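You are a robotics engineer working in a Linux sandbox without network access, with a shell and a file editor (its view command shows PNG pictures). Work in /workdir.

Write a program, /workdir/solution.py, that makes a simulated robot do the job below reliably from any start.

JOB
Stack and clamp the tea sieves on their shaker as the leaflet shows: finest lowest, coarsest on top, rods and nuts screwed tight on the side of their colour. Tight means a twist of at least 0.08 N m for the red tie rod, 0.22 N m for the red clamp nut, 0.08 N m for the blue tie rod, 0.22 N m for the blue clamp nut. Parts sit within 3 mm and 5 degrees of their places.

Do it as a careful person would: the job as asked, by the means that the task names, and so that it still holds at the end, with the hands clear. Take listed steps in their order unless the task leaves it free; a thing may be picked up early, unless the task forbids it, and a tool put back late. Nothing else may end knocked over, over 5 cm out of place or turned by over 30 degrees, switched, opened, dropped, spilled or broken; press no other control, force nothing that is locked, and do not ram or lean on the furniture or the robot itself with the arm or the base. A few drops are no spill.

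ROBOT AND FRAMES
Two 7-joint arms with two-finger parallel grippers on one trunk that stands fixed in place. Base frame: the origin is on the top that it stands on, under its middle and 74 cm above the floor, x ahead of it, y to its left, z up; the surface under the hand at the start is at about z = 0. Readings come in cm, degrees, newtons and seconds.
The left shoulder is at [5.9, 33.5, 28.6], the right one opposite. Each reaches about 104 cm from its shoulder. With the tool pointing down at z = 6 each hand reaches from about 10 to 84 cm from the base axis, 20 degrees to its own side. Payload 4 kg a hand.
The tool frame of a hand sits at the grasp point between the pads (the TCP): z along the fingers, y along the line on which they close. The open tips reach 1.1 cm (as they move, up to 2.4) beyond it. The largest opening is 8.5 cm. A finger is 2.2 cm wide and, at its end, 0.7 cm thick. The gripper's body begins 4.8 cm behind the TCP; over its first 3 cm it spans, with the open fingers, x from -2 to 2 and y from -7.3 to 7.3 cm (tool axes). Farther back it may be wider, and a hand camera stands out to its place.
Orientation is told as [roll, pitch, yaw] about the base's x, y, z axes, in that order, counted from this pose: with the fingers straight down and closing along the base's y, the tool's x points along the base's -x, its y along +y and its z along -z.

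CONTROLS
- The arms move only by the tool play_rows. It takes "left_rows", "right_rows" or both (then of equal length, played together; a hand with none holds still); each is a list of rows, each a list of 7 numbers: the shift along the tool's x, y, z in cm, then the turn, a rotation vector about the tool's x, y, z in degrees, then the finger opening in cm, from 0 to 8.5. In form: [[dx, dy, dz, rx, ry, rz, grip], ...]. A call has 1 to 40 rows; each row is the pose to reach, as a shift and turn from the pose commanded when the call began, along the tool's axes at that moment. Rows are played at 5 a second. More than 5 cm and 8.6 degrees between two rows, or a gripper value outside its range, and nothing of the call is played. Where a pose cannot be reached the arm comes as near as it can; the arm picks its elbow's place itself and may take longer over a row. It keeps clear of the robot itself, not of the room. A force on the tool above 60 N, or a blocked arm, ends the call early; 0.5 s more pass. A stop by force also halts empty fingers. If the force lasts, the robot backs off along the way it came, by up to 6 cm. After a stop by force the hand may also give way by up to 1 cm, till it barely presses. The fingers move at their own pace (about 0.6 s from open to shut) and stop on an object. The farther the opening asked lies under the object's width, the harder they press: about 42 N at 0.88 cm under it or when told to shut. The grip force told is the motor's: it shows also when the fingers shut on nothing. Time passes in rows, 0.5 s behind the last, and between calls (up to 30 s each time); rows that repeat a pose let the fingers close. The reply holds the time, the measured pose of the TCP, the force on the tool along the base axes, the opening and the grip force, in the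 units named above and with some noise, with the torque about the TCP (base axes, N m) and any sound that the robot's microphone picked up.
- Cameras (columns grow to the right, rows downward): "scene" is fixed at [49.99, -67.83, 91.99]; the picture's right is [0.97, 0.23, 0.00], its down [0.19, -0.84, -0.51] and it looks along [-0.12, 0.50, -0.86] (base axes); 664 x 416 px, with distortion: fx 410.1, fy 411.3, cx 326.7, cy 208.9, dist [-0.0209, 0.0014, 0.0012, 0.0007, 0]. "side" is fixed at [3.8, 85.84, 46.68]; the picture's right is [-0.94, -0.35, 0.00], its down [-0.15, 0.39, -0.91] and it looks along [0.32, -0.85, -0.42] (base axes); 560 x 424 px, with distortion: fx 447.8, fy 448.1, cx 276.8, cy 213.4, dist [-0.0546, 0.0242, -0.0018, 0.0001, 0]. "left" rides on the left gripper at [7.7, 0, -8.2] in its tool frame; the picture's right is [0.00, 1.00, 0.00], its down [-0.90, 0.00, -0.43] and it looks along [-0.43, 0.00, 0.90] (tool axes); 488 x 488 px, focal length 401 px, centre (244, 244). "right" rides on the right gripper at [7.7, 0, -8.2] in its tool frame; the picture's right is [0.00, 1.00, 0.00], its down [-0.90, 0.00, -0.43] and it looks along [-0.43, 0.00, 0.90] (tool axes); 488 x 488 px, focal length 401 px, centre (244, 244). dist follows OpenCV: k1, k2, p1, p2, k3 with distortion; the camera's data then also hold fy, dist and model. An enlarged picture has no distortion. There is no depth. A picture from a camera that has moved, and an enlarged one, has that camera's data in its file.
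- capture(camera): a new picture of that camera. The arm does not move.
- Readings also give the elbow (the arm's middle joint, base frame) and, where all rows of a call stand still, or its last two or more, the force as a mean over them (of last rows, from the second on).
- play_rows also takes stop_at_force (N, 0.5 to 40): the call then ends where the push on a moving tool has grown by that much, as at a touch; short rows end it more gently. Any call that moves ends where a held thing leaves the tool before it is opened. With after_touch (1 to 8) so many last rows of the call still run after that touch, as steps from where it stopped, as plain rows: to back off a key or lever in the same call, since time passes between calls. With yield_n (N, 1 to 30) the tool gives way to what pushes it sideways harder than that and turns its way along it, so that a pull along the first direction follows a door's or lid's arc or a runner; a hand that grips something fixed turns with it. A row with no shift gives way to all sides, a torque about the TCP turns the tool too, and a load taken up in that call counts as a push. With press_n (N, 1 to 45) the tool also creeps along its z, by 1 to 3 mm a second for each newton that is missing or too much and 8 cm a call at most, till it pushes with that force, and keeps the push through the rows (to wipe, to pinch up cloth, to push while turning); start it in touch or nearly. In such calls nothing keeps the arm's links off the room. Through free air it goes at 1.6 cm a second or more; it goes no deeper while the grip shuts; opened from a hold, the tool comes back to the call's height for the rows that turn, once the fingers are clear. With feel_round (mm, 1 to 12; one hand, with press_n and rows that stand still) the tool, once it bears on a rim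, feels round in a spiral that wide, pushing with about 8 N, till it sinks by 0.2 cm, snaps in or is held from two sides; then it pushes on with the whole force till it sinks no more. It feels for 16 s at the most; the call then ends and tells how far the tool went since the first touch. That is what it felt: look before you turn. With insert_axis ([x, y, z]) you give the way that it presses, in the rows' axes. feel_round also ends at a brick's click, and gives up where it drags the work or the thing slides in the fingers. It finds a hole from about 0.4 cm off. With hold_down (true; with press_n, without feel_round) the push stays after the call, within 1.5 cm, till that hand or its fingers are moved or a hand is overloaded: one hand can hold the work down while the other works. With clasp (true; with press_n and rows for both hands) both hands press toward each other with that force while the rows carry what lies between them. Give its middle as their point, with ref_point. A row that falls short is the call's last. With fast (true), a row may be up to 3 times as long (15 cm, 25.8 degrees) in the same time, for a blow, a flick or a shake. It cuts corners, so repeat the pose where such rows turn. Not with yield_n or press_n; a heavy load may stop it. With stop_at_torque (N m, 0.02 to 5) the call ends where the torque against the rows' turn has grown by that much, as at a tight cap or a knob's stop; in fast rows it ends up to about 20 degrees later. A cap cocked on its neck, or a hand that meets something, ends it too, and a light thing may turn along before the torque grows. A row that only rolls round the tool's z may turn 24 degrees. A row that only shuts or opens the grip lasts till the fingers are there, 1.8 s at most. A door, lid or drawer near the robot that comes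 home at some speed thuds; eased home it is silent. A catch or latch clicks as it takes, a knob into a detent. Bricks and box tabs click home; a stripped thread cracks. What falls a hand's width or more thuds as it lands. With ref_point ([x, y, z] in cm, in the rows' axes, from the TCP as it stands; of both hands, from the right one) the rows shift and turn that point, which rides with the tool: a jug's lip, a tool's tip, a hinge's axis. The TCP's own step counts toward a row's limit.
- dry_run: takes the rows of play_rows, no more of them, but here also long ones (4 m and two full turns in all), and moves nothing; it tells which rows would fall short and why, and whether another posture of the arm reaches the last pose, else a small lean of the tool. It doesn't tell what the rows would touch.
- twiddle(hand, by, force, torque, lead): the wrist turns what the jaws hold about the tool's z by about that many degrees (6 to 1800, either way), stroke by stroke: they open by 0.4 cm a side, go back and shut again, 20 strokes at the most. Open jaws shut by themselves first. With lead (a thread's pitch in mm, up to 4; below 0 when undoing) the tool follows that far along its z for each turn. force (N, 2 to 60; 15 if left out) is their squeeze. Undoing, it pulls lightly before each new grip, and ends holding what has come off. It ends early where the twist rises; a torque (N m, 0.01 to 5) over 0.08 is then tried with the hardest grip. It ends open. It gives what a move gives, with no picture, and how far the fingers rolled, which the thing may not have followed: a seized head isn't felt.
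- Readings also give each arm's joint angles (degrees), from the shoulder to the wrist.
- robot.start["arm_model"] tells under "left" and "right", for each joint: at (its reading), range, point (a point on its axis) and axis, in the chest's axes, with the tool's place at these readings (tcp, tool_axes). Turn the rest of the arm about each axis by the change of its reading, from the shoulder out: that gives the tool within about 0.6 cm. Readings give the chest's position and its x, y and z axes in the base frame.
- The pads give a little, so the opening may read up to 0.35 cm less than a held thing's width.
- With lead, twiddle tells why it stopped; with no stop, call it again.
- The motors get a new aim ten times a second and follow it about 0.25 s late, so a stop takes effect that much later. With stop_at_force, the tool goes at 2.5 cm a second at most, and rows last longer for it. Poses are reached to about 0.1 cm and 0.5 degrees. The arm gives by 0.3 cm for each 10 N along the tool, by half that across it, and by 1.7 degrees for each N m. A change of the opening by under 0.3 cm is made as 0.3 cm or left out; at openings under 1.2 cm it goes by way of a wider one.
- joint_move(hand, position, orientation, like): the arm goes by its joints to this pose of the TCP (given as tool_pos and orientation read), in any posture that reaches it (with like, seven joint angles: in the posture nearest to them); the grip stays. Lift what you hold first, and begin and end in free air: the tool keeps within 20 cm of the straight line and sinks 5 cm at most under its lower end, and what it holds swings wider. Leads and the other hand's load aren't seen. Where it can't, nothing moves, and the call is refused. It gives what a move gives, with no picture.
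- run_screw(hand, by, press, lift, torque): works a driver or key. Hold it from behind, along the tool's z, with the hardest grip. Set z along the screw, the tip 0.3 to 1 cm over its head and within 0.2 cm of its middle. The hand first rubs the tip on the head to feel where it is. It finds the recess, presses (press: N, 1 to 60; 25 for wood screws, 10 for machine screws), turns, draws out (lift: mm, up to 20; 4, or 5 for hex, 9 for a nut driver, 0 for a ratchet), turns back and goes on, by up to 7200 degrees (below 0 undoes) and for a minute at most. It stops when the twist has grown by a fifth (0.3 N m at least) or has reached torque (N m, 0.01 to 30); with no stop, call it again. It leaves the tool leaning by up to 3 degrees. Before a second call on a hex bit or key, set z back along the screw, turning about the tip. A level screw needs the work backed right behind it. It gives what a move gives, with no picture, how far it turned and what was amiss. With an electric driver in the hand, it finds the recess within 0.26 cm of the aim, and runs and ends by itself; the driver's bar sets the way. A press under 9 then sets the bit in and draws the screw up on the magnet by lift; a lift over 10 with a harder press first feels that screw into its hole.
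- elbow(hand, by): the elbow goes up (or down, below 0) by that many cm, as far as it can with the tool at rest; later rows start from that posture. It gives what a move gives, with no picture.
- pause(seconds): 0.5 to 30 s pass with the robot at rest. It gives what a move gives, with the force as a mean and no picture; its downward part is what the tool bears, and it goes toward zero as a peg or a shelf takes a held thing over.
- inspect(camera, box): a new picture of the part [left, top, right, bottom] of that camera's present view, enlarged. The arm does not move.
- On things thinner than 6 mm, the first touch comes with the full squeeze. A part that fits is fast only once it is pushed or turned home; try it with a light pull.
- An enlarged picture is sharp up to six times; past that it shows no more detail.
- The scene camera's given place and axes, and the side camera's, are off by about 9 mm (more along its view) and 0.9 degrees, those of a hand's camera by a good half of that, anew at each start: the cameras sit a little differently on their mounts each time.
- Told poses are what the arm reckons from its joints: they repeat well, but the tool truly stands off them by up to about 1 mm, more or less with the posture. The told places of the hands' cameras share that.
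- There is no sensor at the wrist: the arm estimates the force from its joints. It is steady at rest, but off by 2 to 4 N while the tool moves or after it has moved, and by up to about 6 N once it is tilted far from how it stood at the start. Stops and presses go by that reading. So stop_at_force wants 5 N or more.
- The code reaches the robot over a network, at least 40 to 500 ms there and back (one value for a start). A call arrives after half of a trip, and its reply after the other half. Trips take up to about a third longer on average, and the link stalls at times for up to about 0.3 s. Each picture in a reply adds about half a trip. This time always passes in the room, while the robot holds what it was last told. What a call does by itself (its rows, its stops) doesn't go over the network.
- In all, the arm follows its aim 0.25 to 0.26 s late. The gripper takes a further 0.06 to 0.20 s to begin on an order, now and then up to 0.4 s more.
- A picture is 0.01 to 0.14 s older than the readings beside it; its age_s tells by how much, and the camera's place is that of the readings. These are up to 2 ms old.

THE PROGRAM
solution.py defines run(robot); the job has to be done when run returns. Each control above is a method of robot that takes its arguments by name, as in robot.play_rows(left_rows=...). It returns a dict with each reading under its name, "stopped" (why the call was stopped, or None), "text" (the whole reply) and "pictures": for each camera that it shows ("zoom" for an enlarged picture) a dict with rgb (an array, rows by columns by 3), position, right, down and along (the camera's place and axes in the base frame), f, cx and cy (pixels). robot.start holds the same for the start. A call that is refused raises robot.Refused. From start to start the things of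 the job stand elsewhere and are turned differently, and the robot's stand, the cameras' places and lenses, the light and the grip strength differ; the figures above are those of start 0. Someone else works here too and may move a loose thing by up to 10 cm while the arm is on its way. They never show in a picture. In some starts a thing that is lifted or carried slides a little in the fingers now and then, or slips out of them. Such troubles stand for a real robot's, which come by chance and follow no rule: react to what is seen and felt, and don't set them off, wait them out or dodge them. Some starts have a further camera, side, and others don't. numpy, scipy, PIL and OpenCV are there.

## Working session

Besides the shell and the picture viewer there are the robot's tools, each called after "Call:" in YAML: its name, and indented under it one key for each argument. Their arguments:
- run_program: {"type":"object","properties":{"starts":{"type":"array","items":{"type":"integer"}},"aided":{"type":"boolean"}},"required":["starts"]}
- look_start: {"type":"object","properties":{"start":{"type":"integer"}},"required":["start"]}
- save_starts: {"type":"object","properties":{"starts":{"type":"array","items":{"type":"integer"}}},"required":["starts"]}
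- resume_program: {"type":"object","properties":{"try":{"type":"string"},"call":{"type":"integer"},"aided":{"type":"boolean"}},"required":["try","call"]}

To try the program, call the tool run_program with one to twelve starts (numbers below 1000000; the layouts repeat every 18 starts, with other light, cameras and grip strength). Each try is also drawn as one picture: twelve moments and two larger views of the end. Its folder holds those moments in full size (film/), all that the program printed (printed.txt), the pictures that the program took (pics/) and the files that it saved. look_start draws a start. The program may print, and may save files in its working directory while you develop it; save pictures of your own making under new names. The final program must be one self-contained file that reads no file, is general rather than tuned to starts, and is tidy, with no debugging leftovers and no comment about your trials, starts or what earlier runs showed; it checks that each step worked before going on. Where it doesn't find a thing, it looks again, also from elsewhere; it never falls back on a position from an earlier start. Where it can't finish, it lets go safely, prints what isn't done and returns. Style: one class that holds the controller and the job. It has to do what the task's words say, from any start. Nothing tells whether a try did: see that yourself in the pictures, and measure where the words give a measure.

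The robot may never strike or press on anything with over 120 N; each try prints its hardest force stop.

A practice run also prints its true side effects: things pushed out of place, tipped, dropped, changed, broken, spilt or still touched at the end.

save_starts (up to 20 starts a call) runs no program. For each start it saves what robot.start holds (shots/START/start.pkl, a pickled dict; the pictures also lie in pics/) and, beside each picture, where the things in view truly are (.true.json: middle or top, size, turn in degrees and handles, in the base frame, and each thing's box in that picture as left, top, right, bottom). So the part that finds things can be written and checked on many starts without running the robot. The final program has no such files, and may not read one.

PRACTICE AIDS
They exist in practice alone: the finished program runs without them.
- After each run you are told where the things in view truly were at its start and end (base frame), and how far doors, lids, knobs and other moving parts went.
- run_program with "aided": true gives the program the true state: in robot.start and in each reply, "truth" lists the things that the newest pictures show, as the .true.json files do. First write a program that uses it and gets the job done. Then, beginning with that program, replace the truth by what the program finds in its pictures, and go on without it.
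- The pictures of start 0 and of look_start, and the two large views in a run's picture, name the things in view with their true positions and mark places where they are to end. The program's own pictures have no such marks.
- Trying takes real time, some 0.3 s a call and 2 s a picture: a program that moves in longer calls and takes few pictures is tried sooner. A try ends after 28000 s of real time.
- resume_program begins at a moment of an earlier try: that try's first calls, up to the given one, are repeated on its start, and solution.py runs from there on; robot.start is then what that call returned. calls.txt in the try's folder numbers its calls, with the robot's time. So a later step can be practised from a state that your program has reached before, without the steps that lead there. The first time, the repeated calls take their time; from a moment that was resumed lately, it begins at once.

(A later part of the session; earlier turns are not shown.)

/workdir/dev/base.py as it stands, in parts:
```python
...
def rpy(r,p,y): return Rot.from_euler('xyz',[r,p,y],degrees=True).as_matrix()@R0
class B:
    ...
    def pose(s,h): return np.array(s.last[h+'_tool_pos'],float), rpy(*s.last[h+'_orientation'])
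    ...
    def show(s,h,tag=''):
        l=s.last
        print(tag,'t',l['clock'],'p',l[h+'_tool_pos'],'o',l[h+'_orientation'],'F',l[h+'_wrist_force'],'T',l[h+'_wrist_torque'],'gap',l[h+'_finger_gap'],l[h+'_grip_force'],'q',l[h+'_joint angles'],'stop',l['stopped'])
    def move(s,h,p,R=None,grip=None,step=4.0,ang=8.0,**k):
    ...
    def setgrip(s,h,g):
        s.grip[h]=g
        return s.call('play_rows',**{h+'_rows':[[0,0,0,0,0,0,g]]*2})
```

Call:
run_program:
  starts: [0]
  aided: true

```text
start 0: the program ran to its end; ended at 7 s after 8 calls; force stops 0; side effects: none; picture: runs/002_start0/film.png
truly, at the start (base frame, cm): steel receiver pan middle [49.3, 12.1, 1.3], turned 22.0 degrees; purple test sieve middle [30.6, 16.5, 1.3], turned -61.0 degrees; blue test sieve middle [12.6, -16.7, 1.3], turned -77.0 degrees; green test sieve middle [46.9, 39.2, 1.3], turned 13.0 degrees; yellow test sieve middle [12.1, 15.2, 1.3], turned 90.0 degrees; orange test sieve middle [14.6, -0.4, 1.3], turned 48.0 degrees; red test sieve middle [23.3, 37.4, 1.3], turned 124.0 degrees; sieve lid middle [54.3, 25.0, 1.4], turned -168.0 degrees; clamp bar middle [54.0, -35.0, 0.6], turned 11.0 degrees; rubber buffer middle [21.4, -8.8, 0.6], turned 109.0 degrees; brass washer middle [27.2, -23.9, 2.0], turned -97.0 degrees; rubber buffer middle [45.6, -52.6, 0.6], turned 87.0 degrees; brass washer middle [26.5, -29.8, 2.0], turned -97.0 degrees; red tie rod middle [32.8, -36.6, 10.1], turned -97.0 degrees; blue tie rod middle [32.1, -42.6, 10.1], turned -97.0 degrees; red clamp nut middle [49.3, -19.5, 0.8], turned 146.0 degrees
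truly, at the end (base frame, cm): steel receiver pan middle [49.3, 12.1, 1.3], turned 22.0 degrees; purple test sieve middle [30.6, 16.5, 1.3], turned -61.0 degrees; blue test sieve middle [12.6, -16.7, 1.3], turned -77.0 degrees; green test sieve middle [46.9, 39.2, 1.3], turned 13.0 degrees; yellow test sieve middle [12.1, 15.2, 1.3], turned 90.0 degrees; orange test sieve middle [14.6, -0.4, 1.3], turned 48.0 degrees; red test sieve middle [23.3, 37.4, 1.3], turned 124.0 degrees; sieve lid middle [54.3, 25.0, 1.4], turned -168.0 degrees; clamp bar middle [54.0, -35.0, 0.6], turned 11.0 degrees; rubber buffer middle [21.4, -8.8, 0.6], turned 109.0 degrees; brass washer middle [27.2, -23.9, 2.0], turned -97.0 degrees; rubber buffer middle [45.6, -52.6, 0.6], turned 87.0 degrees; brass washer middle [26.5, -29.8, 2.0], turned -97.0 degrees; red tie rod middle [32.8, -36.6, 10.1], turned -97.0 degrees; blue tie rod middle [32.1, -42.6, 10.1], turned -97.0 degrees; red clamp nut middle [49.3, -19.5, 0.8], turned 146.0 degrees
7
left_tool_pos: [42.1, 18.55, 29.58]
left_orientation: [0.0, 0.0, 0.0]
left_wrist_force: [-0.1, 0.1, 0.1]
left_wrist_torque: [-0.01, -0.01, 0.0]
left_finger_gap: 8.53
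left_grip_force: 0.1
left_joint angles: [-11.0, 16.6, -42.6, 93.9, 11.6, 74.1, 146.4]
left_elbow: [17.31, 35.89, 69.01]
right_tool_pos: [44.93, -13.96, 33.0]
right_orientation: [0.1, -25.0, 0.0]
right_wrist_force: [0.1, 0.0, 0.4]
right_wrist_torque: [0.02, -0.04, -0.04]
right_finger_gap: 8.53
right_grip_force: 0.0
right_joint angles: [-1.1, 5.1, -40.1, 103.7, 22.8, 54.3, 131.2]
right_elbow: [9.32, -33.8, 70.47]
right joints allow a turn about the tool's z of: [310.0, -90.0]
chest position: [-0.0, -0.01, 28.58]
chest axes: [[1.0, 0.0, 0.0], [0.0, 1.0, 0.0], [0.0, 0.0, 1.0]]
dict_keys(['stopped', 'text', 'clock', 'left_tool_pos', 'left_orientation', 'left_wrist_force', 'left_wrist_torque', 'left_finger_gap', 'left_grip_force', 'left_joint angles', 'left_elbow', 'right_tool_pos', 'right_orientation', 'right_wrist_force', 'right_wrist_torque', 'right_finger_gap', 'right_grip_force', 'right_joint angles', 'right_elbow', "right joints allow a turn about the tool's z of", 'chest position', 'chest axes', 'truth', 'pictures'])
dict_keys([])
taken
dict_keys(['stopped', 'text', 'taken', 'truth', 'pictures'])
2.44 times; it has an f, cx and cy of its own
{'position': array([ 33.87, -14.05,  33.83]), 'right': array([ 3.5e-03,  1.0e+00, -1.0e-04]), 'down': array([ 0.3835, -0.0012,  0.9236]), 'along': array([ 0.9236, -0.0033, -0.3835]), 'f': 978.8, 'cx': 449.0, 'cy': 595.4, 'age_s': 0.03, 'rgb': (488, 488, 3)}
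2.44 times; it has an f, cx and cy of its own
{'position': array([ 33.87, -14.05,  33.83]), 'right': array([ 3.5e-03,  1.0e+00, -2.0e-04]), 'down': array([ 0.3837, -0.0012,  0.9235]), 'along': array([ 0.9235, -0.0033, -0.3837]), 'f': 978.8, 'cx': 34.2, 'cy': 595.4, 'age_s': 0.027, 'rgb': (488, 488, 3)}
2.44 times; it has an f, cx and cy of its own
{'position': array([ 33.87, -14.05,  33.83]), 'right': array([ 3.6e-03,  1.0e+00, -1.0e-04]), 'down': array([ 0.3837, -0.0013,  0.9235]), 'along': array([ 0.9235, -0.0033, -0.3837]), 'f': 978.8, 'cx': 449.0, 'cy': 278.2, 'age_s': 0.038, 'rgb': (488, 488, 3)}
2.44 times; it has an f, cx and cy of its own
{'position': array([ 33.87, -14.05,  33.83]), 'right': array([ 3.5e-03,  1.0e+00, -2.0e-04]), 'down': array([ 0.3836, -0.0012,  0.9236]), 'along': array([ 0.9236, -0.0033, -0.3836]), 'f': 978.8, 'cx': 34.2, 'cy': 278.2, 'age_s': 0.035, 'rgb': (488, 488, 3)}
```

```bash
cd /workdir && ls -R runs/002_start0 && cat runs/002_start0/calls.txt && head -c 6000 runs/002_start0/printed.txt | tail -c 3400 | head -20; python3 -c "
from PIL import Image
import glob
fs=sorted(glob.glob('runs/002_start0/pics/*.png'))
print(fs)
fs=[f for f in fs if '000_' not in f]
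M=Image.new('RGB',(488*3,488*2))
for k,f in enumerate(fs[:6]): M.paste(Image.open(f).rotate(180),((k%3)*488,(k//3)*488))
M.save('dev/m.png')"
```

```text
runs/002_start0:
calls.txt
film
film.png
pics
printed.txt
solution.py

runs/002_start0/film:
00_0s.png
01_0s.png
02_0s.png
03_5s.png
04_5s.png
05_5s.png
06_5s.png
07_5s.png
08_5s.png
09_7s.png
10_7s.png
11_7s.png

runs/002_start0/pics:
000_left.json
000_left.png
000_right.json
000_right.png
000_scene.json
000_scene.png
000_side.json
000_side.png
002_right.json
002_right.png
004_right.json
004_right.png
005_zoom.json
005_zoom.png
006_zoom.json
006_zoom.png
008_zoom.json
008_zoom.png
009_zoom.json
009_zoom.png
1 1.7 s play_rows
2 2.1 s capture
3 3.8 s play_rows
4 4.2 s capture
5 4.8 s inspect
6 5.5 s inspect
7 6.1 s inspect
8 6.7 s inspect
': [2.2, 2.1, 1.2], 'yaw': 109.0, 'tilt': 0, 'foot_top_z': [0.0, 1.2]}, {'name': 'brass washer', 'centre': [27.2, -23.9, 2.0], 'size': [2.6, 2.5, 0.4], 'yaw': -97.0, 'tilt': 0, 'foot_top_z': [1.8, 2.2]}, {'name': 'rubber buffer', 'centre': [45.6, -52.6, 0.6], 'size': [2.2, 2.1, 1.2], 'yaw': 87.0, 'tilt': 0, 'foot_top_z': [0.0, 1.2]}, {'name': 'brass washer', 'centre': [26.5, -29.8, 2.0], 'size': [2.6, 2.5, 0.4], 'yaw': -97.0, 'tilt': 0, 'foot_top_z': [1.8, 2.2]}, {'name': 'red tie rod', 'centre': [32.8, -36.6, 10.1], 'size': [2.4, 2.4, 18.3], 'yaw': -97.0, 'tilt': 0, 'foot_top_z': [1.0, 19.3]}, {'name': 'blue tie rod', 'centre': [32.1, -42.6, 10.1], 'size': [2.4, 2.4, 18.3], 'yaw': -97.0, 'tilt': 0, 'foot_top_z': [1.0, 19.3]}, {'name': 'red clamp nut', 'centre': [49.3, -19.5, 0.8], 'size': [3.4, 3.2, 1.6], 'yaw': 146.0, 'tilt': 0, 'foot_top_z': [0.0, 1.6]}]
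['Refused', 'start']
clock: 1.7
left_tool_pos: [42.1, 18.55, 29.58]
left_orientation: [0.0, 0.0, 0.0]
left_wrist_force: [-0.1, 0.1, 0.1]
left_wrist_torque: [-0.01, -0.01, 0.0]
left_finger_gap: 8.53
left_grip_force: 0.1
left_joint angles: [-11.0, 16.6, -42.6, 93.9, 11.6, 74.1, 146.4]
left_elbow: [17.31, 35.89, 69.01]
right_tool_pos: [44.93, -13.96, 33.0]
right_orientation: [0.1, -25.0, 0.0]
right_wrist_force: [0.1, 0.0, 0.4]
right_wrist_torque: [0.02, -0.04, -0.04]
right_finger_gap: 8.53
right_grip_force: 0.0
right_joint angles: [-1.1, 5.1, -40.1, 103.7, 22.8, 54.3, 131.2]
right_elbow: [9.32, -33.8, 70.47]
right joints allow a turn about the tool's z of: [310.0, -90.0]
['runs/002_start0/pics/000_left.png', 'runs/002_start0/pics/000_right.png', 'runs/002_start0/pics/000_scene.png', 'runs/002_start0/pics/000_side.png', 'runs/002_start0/pics/002_right.png', 'runs/002_start0/pics/004_right.png', 'runs/002_start0/pics/005_zoom.png', 'runs/002_start0/pics/006_zoom.png', 'runs/002_start0/pics/008_zoom.png', 'runs/002_start0/pics/009_zoom.png']
```

View /workdir/dev/m.png

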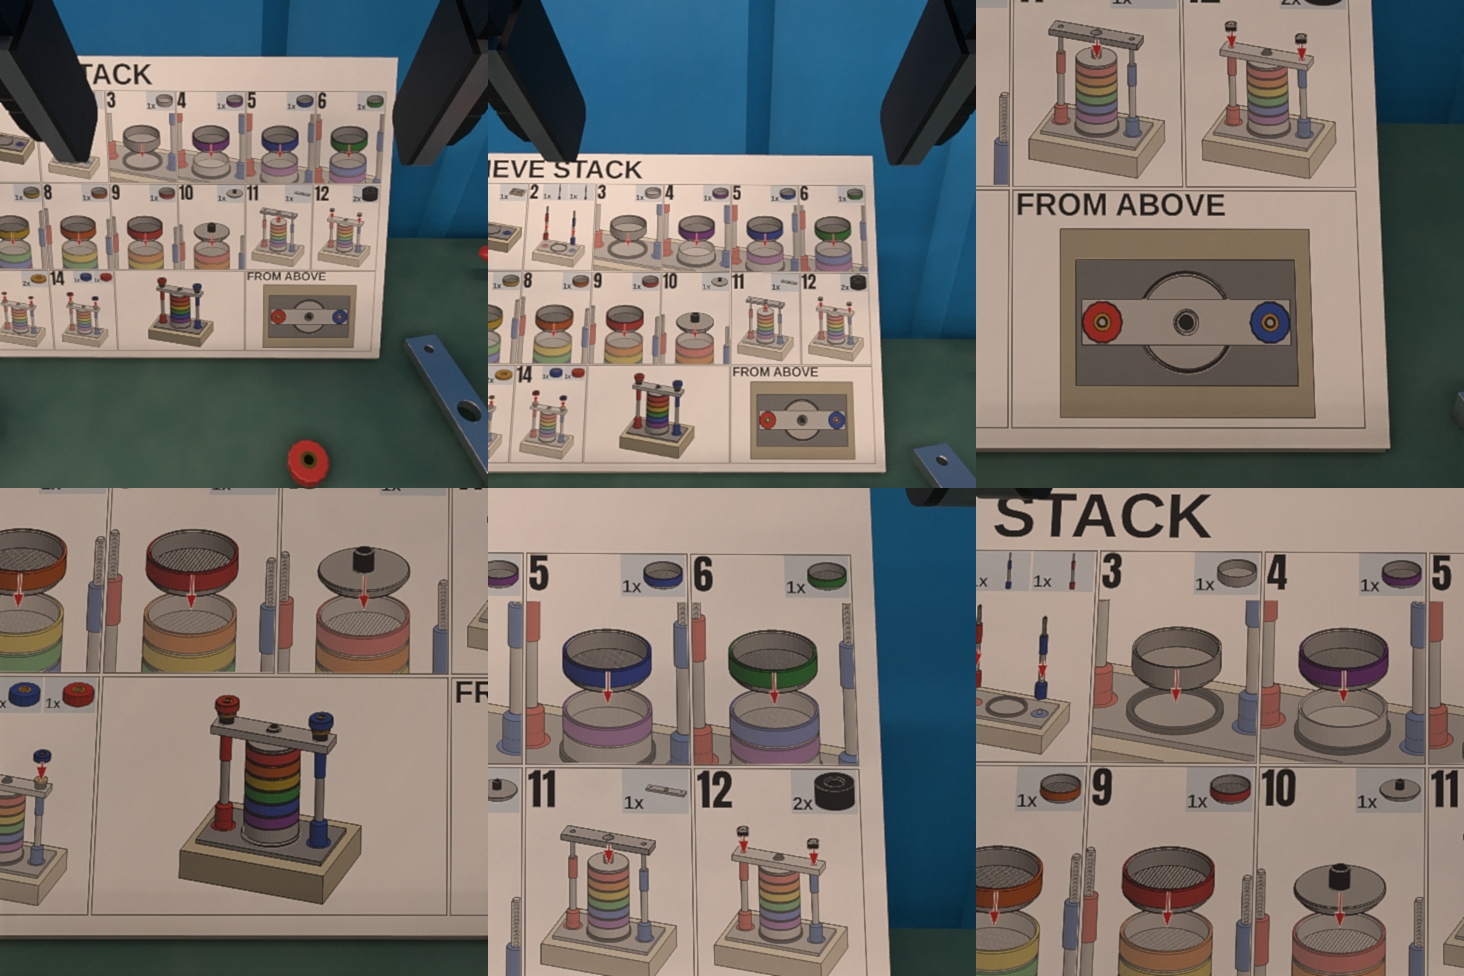

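```bash
cd /workdir && python3 -c "
import json,glob
for s in range(18):
    print(s,[t['name'].split()[0] for t in json.load(open(f'shots/{s}/pics/000_side.true.json'))['things'] if 'test' in t['name']],[t['name'].split()[0] for t in json.load(open(f'shots/{s}/pics/000_scene.true.json'))['things'] if 'test' in t['name']])
import pickle
for s in range(18):
    d=pickle.load(open(f'shots/{s}/start.pkl','rb'))
    print(s,d['left_tool_pos'],d['right_tool_pos'],d['left_orientation'],d['right_orientation'],d['left_joint angles'],d['right_joint angles'],d['pictures']['left']['f'],d['pictures']['right']['f'],d['pictures']['left']['rgb'].shape, d['chest position'])
sz={}
for s in range(18):
    for f in glob.glob(f'shots/{s}/pics/*.true.json'):
        for t in json.load(open(f))['things']:
            sz.setdefault(t['name'],set()).add((tuple(t['size']),t['tilt'],tuple(k for k in t if k not in ('name','centre','size','yaw','tilt','foot_top_z','box'))))
for k in sz: print(k,sz[k])
"
cat >> dev/base.py <<'EOF'
    def zoom(s,h,P,half):
        """enlarged picture round base point P, half size in cm"""
        p,R=s.pose(h)
        c=p+R@np.array([7.7,0,-8.2]); rt=R@[0,1,0]; dn=R@[-.9024,0,-.431]; al=R@[-.431,0,.9024]
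        d=np.array(P)-c; z=d@al; u=244+401*(d@rt)/z; v=244+401*(d@dn)/z; w=max(41,401*half/z)
        return s.r.inspect(camera=h,box=[int(max(0,u-w)),int(max(0,v-w)),int(min(488,u+w)),int(min(488,v+w))])
    def lookat(s,h,P,dist,pitch,yaw,**k):
        """camera axis (slightly above centre) through P"""
        R=rpy(0,pitch,yaw); al=R@np.array([-.25,0,.968])
        c=np.array(P)-al*dist
        return s.move(h,c-R@np.array([7.7,0,-8.2]),R,**k)
EOF
cat > dev/e1.py <<'EOF'
def run(robot):
    b=B(robot)
    b.move('left',[42,30,33])
    b.lookat('right',[33.5,-5.5,5],25,0,0); b.show('right')
    robot.capture(camera='right')
    b.lookat('right',[33.5,-5.5,5],25,-40,0); b.show('right')
    robot.capture(camera='right')
    b.zoom('right',[33.5,-12.5,5],3)
    b.move('right',[33,-25,33],rpy(0,0,0))
    robot.capture(camera='right')
    b.zoom('right',[27.2,-23.9,2],2.5)
    b.move('right',[40,-20,30],rpy(0,0,-90)); b.show('right')
    b.lookat('right',[32.5,-39,12],32,-55,-120); b.show('right')
    robot.capture(camera='right')
    b.zoom('right',[32.8,-36.6,16.5],3.5)
    b.zoom('right',[32.8,-36.6,3.5],3.5)
    b.zoom('right',[26.5,-29.8,2],2)
    b.lookat('left',[46.9,39.2,1.5],20,0,0); b.show('left')
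    b.zoom('left',[46.9,39.2,1.5],4.5)
    b.lookat('left',[46.9,39.2,1.5],22,-50,20); b.show('left')
    b.zoom('left',[46.9,39.2,1.5],4.5)
    b.lookat('left',[54.3,25,1.5],22,-50,0); b.show('left')
    b.zoom('left',[54.3,25,1.5],4.5)
EOF
cat dev/base.py dev/e1.py > solution.py
cat > dev/mont.py <<'EOF'
import sys,glob
from PIL import Image, ImageDraw
def mont(fs,out='dev/m.png',cols=4,rot=True,size=488):
    rows=(len(fs)+cols-1)//cols
    M=Image.new('RGB',(size*min(cols,len(fs)),size*rows))
    for k,f in enumerate(fs):
        im=Image.open(f).convert('RGB')
        if rot and im.size[0]==im.size[1]: im=im.rotate(180)
        im.thumbnail((size,size))
        ImageDraw.Draw(im).text((2,2),f.split('/')[-1],fill=(255,255,0))
        M.paste(im,((k%cols)*size,(k//cols)*size))
    M.save(out)
if __name__=='__main__':
    run=sorted(glob.glob('runs/*'))[-1] if sys.argv[1]=='last' else glob.glob(f'runs/{sys.argv[1]}*')[0]
    fs=[f for f in sorted(glob.glob(run+'/pics/*.png')) if '/000_' not in f]
    a=int(sys.argv[2]) if len(sys.argv)>2 else 0; b=int(sys.argv[3]) if len(sys.argv)>3 else 12
    cols=int(sys.argv[4]) if len(sys.argv)>4 else 4; size=int(sys.argv[5]) if len(sys.argv)>5 else 488
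    print(run,len(fs)); mont(fs[a:b or None],cols=cols,size=size)
EOF
```

```text
0 ['purple', 'blue', 'green', 'yellow', 'orange', 'red'] ['purple', 'blue', 'green', 'yellow', 'orange', 'red']
1 ['purple', 'blue', 'green', 'yellow', 'orange', 'red'] ['purple', 'blue', 'green', 'yellow', 'orange', 'red']
2 ['purple', 'blue', 'green', 'yellow', 'orange', 'red'] ['purple', 'blue', 'green', 'yellow', 'orange', 'red']
3 ['purple', 'blue', 'green', 'yellow', 'orange', 'red'] ['purple', 'blue', 'green', 'yellow', 'orange', 'red']
4 ['purple', 'blue', 'green', 'yellow', 'orange', 'red'] ['purple', 'blue', 'green', 'yellow', 'orange', 'red']
5 ['purple', 'blue', 'green', 'yellow', 'orange', 'red'] ['purple', 'blue', 'green', 'yellow', 'orange', 'red']
6 ['purple', 'blue', 'green', 'yellow', 'orange', 'red'] ['purple', 'blue', 'green', 'yellow', 'orange', 'red']
7 ['purple', 'blue', 'green', 'yellow', 'orange', 'red'] ['purple', 'blue', 'green', 'yellow', 'orange', 'red']
8 ['purple', 'blue', 'green', 'yellow', 'red'] ['purple', 'blue', 'green', 'yellow', 'red']
9 ['purple', 'blue', 'green', 'yellow', 'orange', 'red'] ['purple', 'blue', 'green', 'yellow', 'orange', 'red']
10 ['purple', 'blue', 'green', 'yellow', 'orange', 'red'] ['purple', 'blue', 'green', 'yellow', 'orange', 'red']
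11 ['purple', 'blue', 'green', 'yellow', 'orange', 'red'] ['purple', 'blue', 'green', 'yellow', 'orange', 'red']
12 ['purple', 'blue', 'green', 'yellow', 'orange', 'red'] ['purple', 'blue', 'green', 'yellow', 'orange', 'red']
13 ['purple', 'blue', 'green', 'yellow', 'orange', 'red'] ['purple', 'blue', 'green', 'yellow', 'orange', 'red']
14 ['purple', 'blue', 'green', 'yellow', 'orange', 'red'] ['purple', 'blue', 'green', 'yellow', 'orange', 'red']
15 ['purple', 'blue', 'green', 'yellow', 'orange', 'red'] ['purple', 'blue', 'green', 'yellow', 'orange', 'red']
16 ['purple', 'blue', 'green', 'yellow', 'orange', 'red'] ['purple', 'blue', 'green', 'yellow', 'orange', 'red']
17 ['purple', 'blue', 'green', 'yellow', 'orange', 'red'] ['purple', 'blue', 'green', 'yellow', 'orange', 'red']
0 [42.1, 18.56, 29.59] [43.97, -13.43, 31.25] [0.0, 0.0, 0.0] [0.0, 0.0, 0.0] [-11.0, 16.6, -42.6, 93.9, 11.6, 74.1, 146.4] [-0.7, 21.1, -40.3, 84.7, 13.7, 79.1, 139.8] 401.1 401.1 (488, 488, 3) [-0.0, -0.01, 28.58]
1 [41.67, 46.83, 33.59] [37.4, 4.02, 31.71] [0.0, -0.1, 0.0] [0.0, 0.0, -0.1] [25.1, 13.9, 59.7, 91.5, -12.1, 81.5, -144.3] [50.1, 24.5, 0.9, 73.2, -0.4, 82.4, 130.7] 401.1 401.1 (488, 488, 3) [0.01, 0.01, 28.58]
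2 [47.63, 26.18, 26.65] [45.24, -7.94, 29.46] [0.0, 0.0, -0.1] [0.1, 0.0, -0.3] [-9.5, 19.8, -25.6, 92.3, 9.0, 70.0, 162.2] [20.8, 23.4, -17.5, 80.4, 7.0, 77.2, 141.1] 401.1 401.1 (488, 488, 3) [0.0, -0.02, 28.58]
3 [48.36, 24.73, 26.33] [42.77, -16.89, 35.91] [0.0, 0.0, 0.0] [0.0, 0.0, 0.0] [-18.9, 25.0, -43.8, 90.4, 17.9, 71.8, 152.2] [-10.4, 17.5, -47.0, 81.9, 12.7, 86.1, 143.9] 401.1 401.1 (488, 488, 3) [-0.01, 0.01, 28.56]
4 [46.23, 28.66, 28.12] [42.93, -16.64, 32.55] [0.0, -0.1, 0.0] [0.0, -0.1, -0.1] [-40.7, 32.4, -74.7, 92.8, 31.7, 79.5, 142.2] [-9.0, 18.2, -45.0, 86.9, 12.9, 80.2, 143.2] 401.1 401.1 (488, 488, 3) [0.02, -0.0, 28.6]
5 [45.83, 29.13, 25.84] [37.51, -3.28, 26.75] [0.0, 0.0, -0.1] [0.0, 0.0, 0.0] [-22.1, 19.1, -36.8, 97.0, 12.2, 67.9, 162.4] [37.3, 19.4, -8.1, 90.6, 2.9, 70.2, 134.1] 401.1 401.1 (488, 488, 3) [0.0, -0.0, 28.58]
6 [53.6, -8.96, 27.81] [40.73, -43.6, 30.92] [0.0, 0.0, 0.0] [0.0, 0.0, 0.0] [36.9, 50.8, -16.1, 34.2, 12.4, 96.0, 134.1] [45.3, 22.9, 87.6, 98.9, -23.2, 80.9, -134.1] 401.1 401.1 (488, 488, 3) [0.0, -0.0, 28.57]
7 [42.39, 50.8, 33.93] [37.46, 3.36, 30.48] [0.0, -0.1, 0.0] [0.0, 0.0, -0.1] [11.5, 15.9, 50.8, 87.1, -12.4, 82.8, -140.2] [49.9, 24.0, 1.5, 76.2, -0.6, 79.8, 131.5] 401.1 401.1 (488, 488, 3) [-0.0, 0.01, 28.59]
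8 [53.72, -8.42, 28.62] [43.12, -61.48, 32.06] [0.0, 0.0, 0.0] [0.0, -0.1, 0.0] [36.5, 50.3, -16.0, 33.7, 12.3, 96.9, 134.6] [-20.8, 22.6, 26.0, 77.4, -9.8, 82.2, -133.6] 401.1 401.1 (488, 488, 3) [-0.0, -0.01, 28.57]
9 [45.6, 5.89, 36.58] [36.85, -27.56, 32.05] [0.0, 0.0, 0.0] [0.0, 0.0, -0.1] [24.2, 24.3, -17.0, 65.9, 7.0, 90.8, 140.2] [117.8, -32.5, 72.5, 104.5, 30.8, 86.8, 129.8] 401.1 401.1 (488, 488, 3) [0.01, 0.0, 28.57]
10 [49.73, 58.32, 26.31] [37.56, 1.75, 25.78] [0.0, 0.0, 0.0] [0.0, 0.0, 0.0] [-9.8, 30.8, 34.6, 77.5, -17.4, 77.0, -135.5] [47.4, 24.2, -0.2, 84.9, 0.1, 71.0, 132.4] 401.1 401.1 (488, 488, 3) [-0.0, -0.01, 28.58]
11 [45.93, 2.6, 36.53] [36.2, -28.35, 33.77] [0.0, 0.0, 0.0] [0.0, 0.0, 0.0] [31.6, 27.0, -10.1, 61.0, 4.6, 92.4, 139.5] [114.7, -32.1, 69.2, 102.8, 29.8, 89.7, 131.1] 401.1 401.1 (488, 488, 3) [0.0, 0.0, 28.58]
12 [44.0, 13.39, 34.56] [47.31, -26.73, 25.63] [0.0, 0.0, 0.0] [0.1, 0.0, -0.1] [2.6, 19.4, -35.6, 79.7, 11.2, 84.5, 142.3] [-36.2, 36.6, -74.5, 93.4, 35.9, 78.0, 136.6] 401.1 401.1 (488, 488, 3) [-0.0, -0.0, 28.58]
13 [45.94, -0.26, 36.48] [45.28, -48.44, 30.91] [0.1, 0.1, 0.0] [0.0, 0.0, 0.0] [33.8, 30.1, -11.8, 56.2, 5.9, 94.3, 136.4] [12.2, 19.1, 47.3, 88.4, -14.2, 78.7, -143.7] 401.1 401.1 (488, 488, 3) [0.01, -0.02, 28.59]
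14 [45.91, 3.25, 36.52] [41.9, -39.69, 28.46] [0.1, 0.0, 0.0] [-0.1, 0.0, 0.0] [31.2, 26.4, -9.7, 61.9, 4.4, 92.1, 140.2] [50.4, 26.5, 88.4, 102.1, -27.0, 78.4, -136.3] 401.1 401.1 (488, 488, 3) [-0.02, -0.0, 28.58]
15 [45.52, 6.75, 36.59] [51.68, -43.13, 27.54] [0.0, -0.1, 0.0] [0.0, -0.1, 0.0] [21.8, 23.6, -19.4, 67.1, 7.7, 90.4, 140.4] [22.0, 30.0, 56.4, 84.4, -25.2, 78.9, -144.4] 401.1 401.1 (488, 488, 3) [0.01, 0.01, 28.59]
16 [47.62, 40.78, 36.19] [37.57, -1.51, 26.69] [0.0, 0.0, 0.0] [0.0, 0.0, 0.0] [10.4, 15.7, 29.4, 79.5, -7.7, 86.7, -161.6] [43.4, 20.8, -2.0, 88.3, 0.7, 70.9, 134.6] 401.1 401.1 (488, 488, 3) [-0.0, 0.01, 28.58]
17 [54.27, 2.7, 29.4] [39.89, -36.92, 31.37] [0.0, -0.1, 0.0] [0.0, 0.0, 0.0] [24.0, 38.7, -18.1, 55.1, 11.2, 87.6, 141.3] [109.7, -38.6, 75.0, 101.5, 37.1, 90.2, 141.4] 401.1 401.1 (488, 488, 3) [-0.01, 0.01, 28.58]
steel receiver pan {((7.6, 7.6, 2.5), 0, ())}
purple test sieve {((7.6, 7.6, 2.5), 0, ())}
blue test sieve {((7.6, 7.6, 2.5), 0, ())}
green test sieve {((7.6, 7.6, 2.5), 0, ())}
yellow test sieve {((7.6, 7.6, 2.5), 0, ())}
orange test sieve {((7.6, 7.6, 2.5), 0, ())}
red test sieve {((7.6, 7.6, 2.5), 0, ())}
sieve lid {((7.6, 7.6, 2.7), 0, ())}
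clamp bar {((17.4, 3.6, 1.2), 0, ())}
rubber buffer {((2.2, 2.1, 1.2), 0, ())}
brass washer {((2.6, 2.5, 0.4), 0, ())}
red tie rod {((2.4, 2.4, 18.3), 0, ())}
blue tie rod {((2.4, 2.4, 18.3), 0, ())}
red clamp nut {((3.4, 3.2, 1.6), 26, ()), ((3.4, 3.2, 1.6), 40, ()), ((3.4, 3.2, 1.6), 0, ())}
blue clamp nut {((3.4, 3.2, 1.6), 0, ())}
```

Call:
run_program:
  starts: [0]
  aided: true

```text
start 0: the program ran to its end; ended at 29 s after 21 calls; force stops 0; side effects: none; picture: runs/003_start0/film.png
truly, at the start (base frame, cm): steel receiver pan middle [49.3, 12.1, 1.3], turned 22.0 degrees; purple test sieve middle [30.6, 16.5, 1.3], turned -61.0 degrees; blue test sieve middle [12.6, -16.7, 1.3], turned -77.0 degrees; green test sieve middle [46.9, 39.2, 1.3], turned 13.0 degrees; yellow test sieve middle [12.1, 15.2, 1.3], turned 90.0 degrees; orange test sieve middle [14.6, -0.4, 1.3], turned 48.0 degrees; red test sieve middle [23.3, 37.4, 1.3], turned 124.0 degrees; sieve lid middle [54.3, 25.0, 1.4], turned -168.0 degrees; clamp bar middle [54.0, -35.0, 0.6], turned 11.0 degrees; rubber buffer middle [21.4, -8.8, 0.6], turned 109.0 degrees; brass washer middle [27.2, -23.9, 2.0], turned -97.0 degrees; rubber buffer middle [45.6, -52.6, 0.6], turned 87.0 degrees; brass washer middle [26.5, -29.8, 2.0], turned -97.0 degrees; red tie rod middle [32.8, -36.6, 10.1], turned -97.0 degrees; blue tie rod middle [32.1, -42.6, 10.1], turned -97.0 degrees; red clamp nut middle [49.3, -19.5, 0.8], turned 146.0 degrees
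truly, at the end (base frame, cm): steel receiver pan middle [49.3, 12.1, 1.3], turned 22.0 degrees; purple test sieve middle [30.6, 16.5, 1.3], turned -61.0 degrees; blue test sieve middle [12.6, -16.7, 1.3], turned -77.0 degrees; green test sieve middle [46.9, 39.2, 1.3], turned 13.0 degrees; yellow test sieve middle [12.1, 15.2, 1.3], turned 90.0 degrees; orange test sieve middle [14.6, -0.4, 1.3], turned 48.0 degrees; red test sieve middle [23.3, 37.4, 1.3], turned 124.0 degrees; sieve lid middle [54.3, 25.0, 1.4], turned -168.0 degrees; clamp bar middle [54.0, -35.0, 0.6], turned 11.0 degrees; rubber buffer middle [21.4, -8.8, 0.6], turned 109.0 degrees; brass washer middle [27.2, -23.9, 2.0], turned -97.0 degrees; rubber buffer middle [45.6, -52.6, 0.6], turned 87.0 degrees; brass washer middle [26.5, -29.8, 2.0], turned -97.0 degrees; red tie rod middle [32.8, -36.6, 10.1], turned -97.0 degrees; blue tie rod middle [32.1, -42.6, 10.1], turned -97.0 degrees; red clamp nut middle [49.3, -19.5, 0.8], turned 146.0 degrees
 t 3.4 p [34.91, -5.55, 20.97] o [-0.1, 0.0, 0.0] F [1.9, 1.5, 0.8] T [-0.09, 0.24, -0.15] gap 8.53 0.2 q [13.8, 23.6, -40.7, 102.6, 17.5, 60.4, 119.1] stop None
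 t 6.5 p [24.37, -5.52, 18.25] o [0.3, -40.1, -0.2] F [-1.4, 0.8, 1.1] T [-0.11, -0.13, -0.25] gap 8.53 0.0 q [77.7, 17.1, -18.6, 133.1, 60.2, 55.0, 37.2] stop None
 t 15.7 p [40.03, -20.05, 29.82] o [-0.3, 0.0, -90.2] F [-1.3, 1.6, -0.7] T [0.01, -0.21, -0.01] gap 8.53 0.0 q [67.7, 12.1, 57.7, 99.8, -10.7, 74.2, 82.3] stop None
 t 18.2 p [41.98, -22.73, 24.92] o [0.0, -54.9, -119.9] F [-2.6, -0.3, -1.5] T [-0.09, -0.22, 0.38] gap 8.53 0.0 q [60.6, 57.2, 59.7, 72.9, -2.2, 106.2, 58.8] stop None
 t 23.0 p [49.59, 39.25, 12.65] o [-0.1, 0.1, 0.0] F [-0.2, -1.0, -0.1] T [0.27, -0.05, -0.2] gap 8.53 0.1 q [-33.0, 35.8, -37.2, 101.9, 26.8, 51.6, 163.9] stop None
 t 26.3 p [44.04, 37.67, 12.05] o [2.2, -25.6, 9.5] F [-1.5, 0.5, 1.4] T [0.09, -0.27, -0.18] gap 8.53 0.1 q [15.7, 17.8, 23.3, 139.7, 59.9, -3.2, 114.5] stop None
 t 28.6 p [44.44, 35.04, 11.94] o [2.0, -30.6, 7.3] F [-2.5, -0.9, -0.7] T [0.29, -0.35, -0.2] gap 8.53 0.1 q [35.2, 21.6, 42.3, 144.7, 38.1, -15.0, 133.6] stop None
```

```bash
cd /workdir && python3 dev/mont.py last && cat $(ls -d runs/* | tail -1)/printed.txt
```

```text
runs/003_start0 12
 t 3.4 p [34.91, -5.55, 20.97] o [-0.1, 0.0, 0.0] F [1.9, 1.5, 0.8] T [-0.09, 0.24, -0.15] gap 8.53 0.2 q [13.8, 23.6, -40.7, 102.6, 17.5, 60.4, 119.1] stop None
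 t 6.5 p [24.37, -5.52, 18.25] o [0.3, -40.1, -0.2] F [-1.4, 0.8, 1.1] T [-0.11, -0.13, -0.25] gap 8.53 0.0 q [77.7, 17.1, -18.6, 133.1, 60.2, 55.0, 37.2] stop None
 t 15.7 p [40.03, -20.05, 29.82] o [-0.3, 0.0, -90.2] F [-1.3, 1.6, -0.7] T [0.01, -0.21, -0.01] gap 8.53 0.0 q [67.7, 12.1, 57.7, 99.8, -10.7, 74.2, 82.3] stop None
 t 18.2 p [41.98, -22.73, 24.92] o [0.0, -54.9, -119.9] F [-2.6, -0.3, -1.5] T [-0.09, -0.22, 0.38] gap 8.53 0.0 q [60.6, 57.2, 59.7, 72.9, -2.2, 106.2, 58.8] stop None
 t 23.0 p [49.59, 39.25, 12.65] o [-0.1, 0.1, 0.0] F [-0.2, -1.0, -0.1] T [0.27, -0.05, -0.2] gap 8.53 0.1 q [-33.0, 35.8, -37.2, 101.9, 26.8, 51.6, 163.9] stop None
 t 26.3 p [44.04, 37.67, 12.05] o [2.2, -25.6, 9.5] F [-1.5, 0.5, 1.4] T [0.09, -0.27, -0.18] gap 8.53 0.1 q [15.7, 17.8, 23.3, 139.7, 59.9, -3.2, 114.5] stop None
 t 28.6 p [44.44, 35.04, 11.94] o [2.0, -30.6, 7.3] F [-2.5, -0.9, -0.7] T [0.29, -0.35, -0.2] gap 8.53 0.1 q [35.2, 21.6, 42.3, 144.7, 38.1, -15.0, 133.6] stop None
```

View /workdir/dev/m.png

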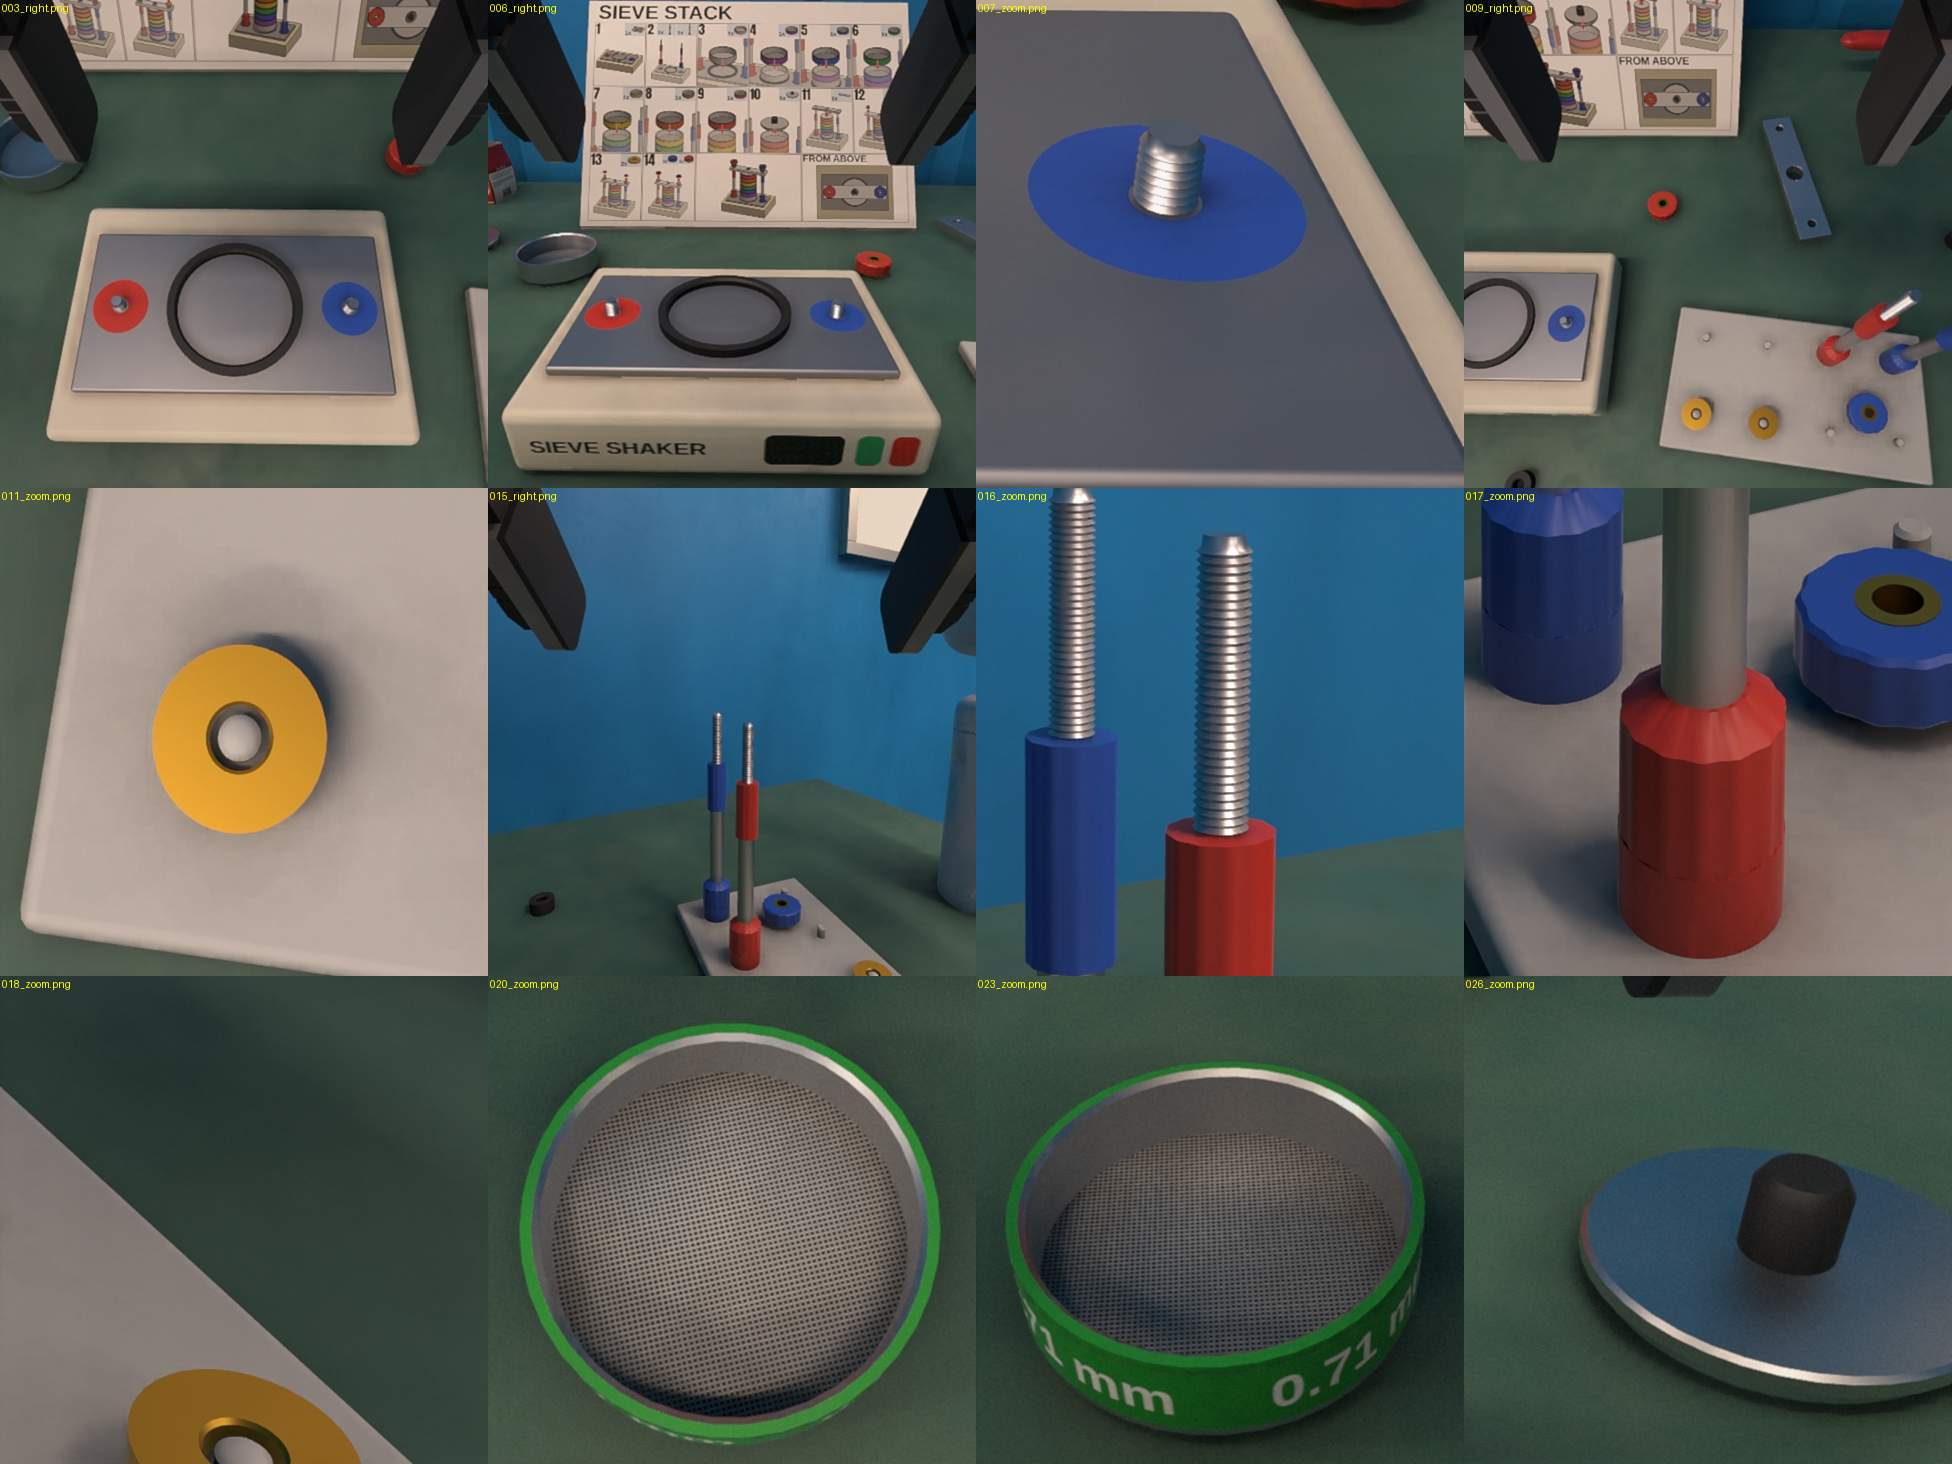

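```bash
cd /workdir && cat > dev/e1.py <<'EOF'
def run(robot):
    b=B(robot)
    b.move('right',[42,-25,35])
    b.move('left',[40,30,25])
    c=robot.start['pictures']['side']
    d=np.array([40,30,35])-c['position']; z=d@c['along']; u=c['cx']+c['f']*(d@c['right'])/z; v=c['cy']+c['f']*(d@c['down'])/z; w=c['f']*15/z
    for yaw,g in ((33,8.5),(-12,8.5),(-57,8.5),(-57,2.6),(-57,0)):
        b.move('left',[40,30,25],rpy(0,0,yaw),grip=g); b.setgrip('left',g); b.show('left')
        robot.inspect(camera='side',box=[int(u-w),max(0,int(v-w)),int(u+w),int(v+w)])
    robot.capture(camera='left')
    r=robot.dry_run(left_rows=[[0,0,0,0,0,170,8.5],[30,0,20,0,0,170,8.5]]); print(r)
    r=robot.dry_run(right_rows=[[33,-18,33,0,0,0,8.5]]); print(r)
    r=robot.dry_run(right_rows=[[3,-1,3,0,0,0,8.5]]); print(r)
    try:
        r=robot.joint_move(hand='right',position=[9,-43,10],orientation=[0,0,90]); print(r['text'])
    except robot.Refused as e: print('refused',e)
EOF
cat dev/base.py dev/e1.py > solution.py
```

```text
(no output)
```

Call:
run_program:
  starts: [0]

```text
start 0: the program ran to its end; ended at 25 s after 22 calls; force stops 0; side effects: none; picture: runs/004_start0/film.png
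truly, at the start (base frame, cm): steel receiver pan middle [49.3, 12.1, 1.3], turned 22.0 degrees; purple test sieve middle [30.6, 16.5, 1.3], turned -61.0 degrees; blue test sieve middle [12.6, -16.7, 1.3], turned -77.0 degrees; green test sieve middle [46.9, 39.2, 1.3], turned 13.0 degrees; yellow test sieve middle [12.1, 15.2, 1.3], turned 90.0 degrees; orange test sieve middle [14.6, -0.4, 1.3], turned 48.0 degrees; red test sieve middle [23.3, 37.4, 1.3], turned 124.0 degrees; sieve lid middle [54.3, 25.0, 1.4], turned -168.0 degrees; clamp bar middle [54.0, -35.0, 0.6], turned 11.0 degrees; rubber buffer middle [21.4, -8.8, 0.6], turned 109.0 degrees; brass washer middle [27.2, -23.9, 2.0], turned -97.0 degrees; rubber buffer middle [45.6, -52.6, 0.6], turned 87.0 degrees; brass washer middle [26.5, -29.8, 2.0], turned -97.0 degrees; red tie rod middle [32.8, -36.6, 10.1], turned -97.0 degrees; blue tie rod middle [32.1, -42.6, 10.1], turned -97.0 degrees; red clamp nut middle [49.3, -19.5, 0.8], turned 146.0 degrees
truly, at the end (base frame, cm): steel receiver pan middle [49.3, 12.1, 1.3], turned 22.0 degrees; purple test sieve middle [30.6, 16.5, 1.3], turned -61.0 degrees; blue test sieve middle [12.6, -16.7, 1.3], turned -77.0 degrees; green test sieve middle [46.9, 39.2, 1.3], turned 13.0 degrees; yellow test sieve middle [12.1, 15.2, 1.3], turned 90.0 degrees; orange test sieve middle [14.6, -0.4, 1.3], turned 48.0 degrees; red test sieve middle [23.3, 37.4, 1.3], turned 124.0 degrees; sieve lid middle [54.3, 25.0, 1.4], turned -168.0 degrees; clamp bar middle [54.0, -35.0, 0.6], turned 11.0 degrees; rubber buffer middle [21.4, -8.8, 0.6], turned 109.0 degrees; brass washer middle [27.2, -23.9, 2.0], turned -97.0 degrees; rubber buffer middle [45.6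, -52.6, 0.6], turned 87.0 degrees; brass washer middle [26.5, -29.8, 2.0], turned -97.0 degrees; red tie rod middle [32.8, -36.6, 10.1], turned -97.0 degrees; blue tie rod middle [32.1, -42.6, 10.1], turned -97.0 degrees; red clamp nut middle [49.3, -19.5, 0.8], turned 146.0 degrees
 t 6.5 p [40.03, 29.98, 25.07] o [0.1, 0.1, 32.8] F [-0.3, 0.1, 0.0] T [0.08, -0.19, -0.01] gap 8.53 0.1 q [-23.9, 10.9, -33.8, 107.5, 6.7, 63.7, 134.8] stop None
 t 10.6 p [40.0, 30.01, 25.03] o [0.0, 0.0, -11.9] F [-0.3, -1.1, 0.6] T [0.3, -0.1, -0.2] gap 8.53 0.1 q [-33.8, 12.9, -46.2, 107.5, 10.3, 63.9, 175.7] stop None
 t 14.7 p [40.03, 29.97, 24.96] o [0.3, 0.0, -56.9] F [0.6, -0.6, 0.0] T [0.14, 0.09, -0.06] gap 8.53 0.0 q [-49.6, 49.1, -102.6, 107.3, 47.8, 87.9, 175.3] stop None
 t 18.3 p [40.01, 30.04, 25.05] o [-0.2, 0.2, -56.9] F [0.5, -0.1, 0.7] T [0.08, 0.07, -0.08] gap 2.56 0.1 q [-49.0, 50.7, -103.8, 106.8, 48.4, 89.8, 174.3] stop None
 t 21.9 p [40.03, 29.98, 25.01] o [0.2, 0.0, -56.9] F [-0.2, -0.8, 1.6] T [0.19, -0.08, -0.1] gap 0.0 34.0 q [-48.5, 51.9, -105.1, 107.2, 49.6, 90.8, 172.7] stop None
{'stopped': None, 'text': 'left hand would fall short: row 1, 2 (row 1: joint 6, 7 at its end (1 is at the shoulder); short by 0.2 cm and 146.0 degrees; another posture of the arm reaches the last pose)', 'left hand would fall short': 'row 1, 2 (row 1: joint 6, 7 at its end (1 is at the shoulder); short by 0.2 cm and 146.0 degrees; another posture of the arm reaches the last pose)', 'pictures': {}}
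{'stopped': None, 'text': 'right hand would fall short: row 1 (row 1: joint 4 at its end (1 is at the shoulder); short by 19.3 cm and 0.0 degrees; no clear posture reaches the last pose from here)', 'right hand would fall short': 'row 1 (row 1: joint 4 at its end (1 is at the shoulder); short by 19.3 cm and 0.0 degrees; no clear posture reaches the last pose from here)', 'pictures': {}}
{'stopped': None, 'text': 'every row is in reach', 'every row is in reach': '', 'pictures': {}}
refused it found no way there; nothing moved
```

Call:
save_starts:
  starts: [18,19,22,36]

```text
shots/18: start.pkl, pics/000_scene.true.json, pics/000_right.true.json, pics/000_left.true.json, pics/000_side.true.json
shots/19: start.pkl, pics/000_scene.true.json, pics/000_right.true.json, pics/000_left.true.json, pics/000_side.true.json
shots/22: start.pkl, pics/000_scene.true.json, pics/000_right.true.json, pics/000_left.true.json, pics/000_side.true.json
shots/36: start.pkl, pics/000_scene.true.json, pics/000_right.true.json, pics/000_left.true.json, pics/000_side.true.json
```

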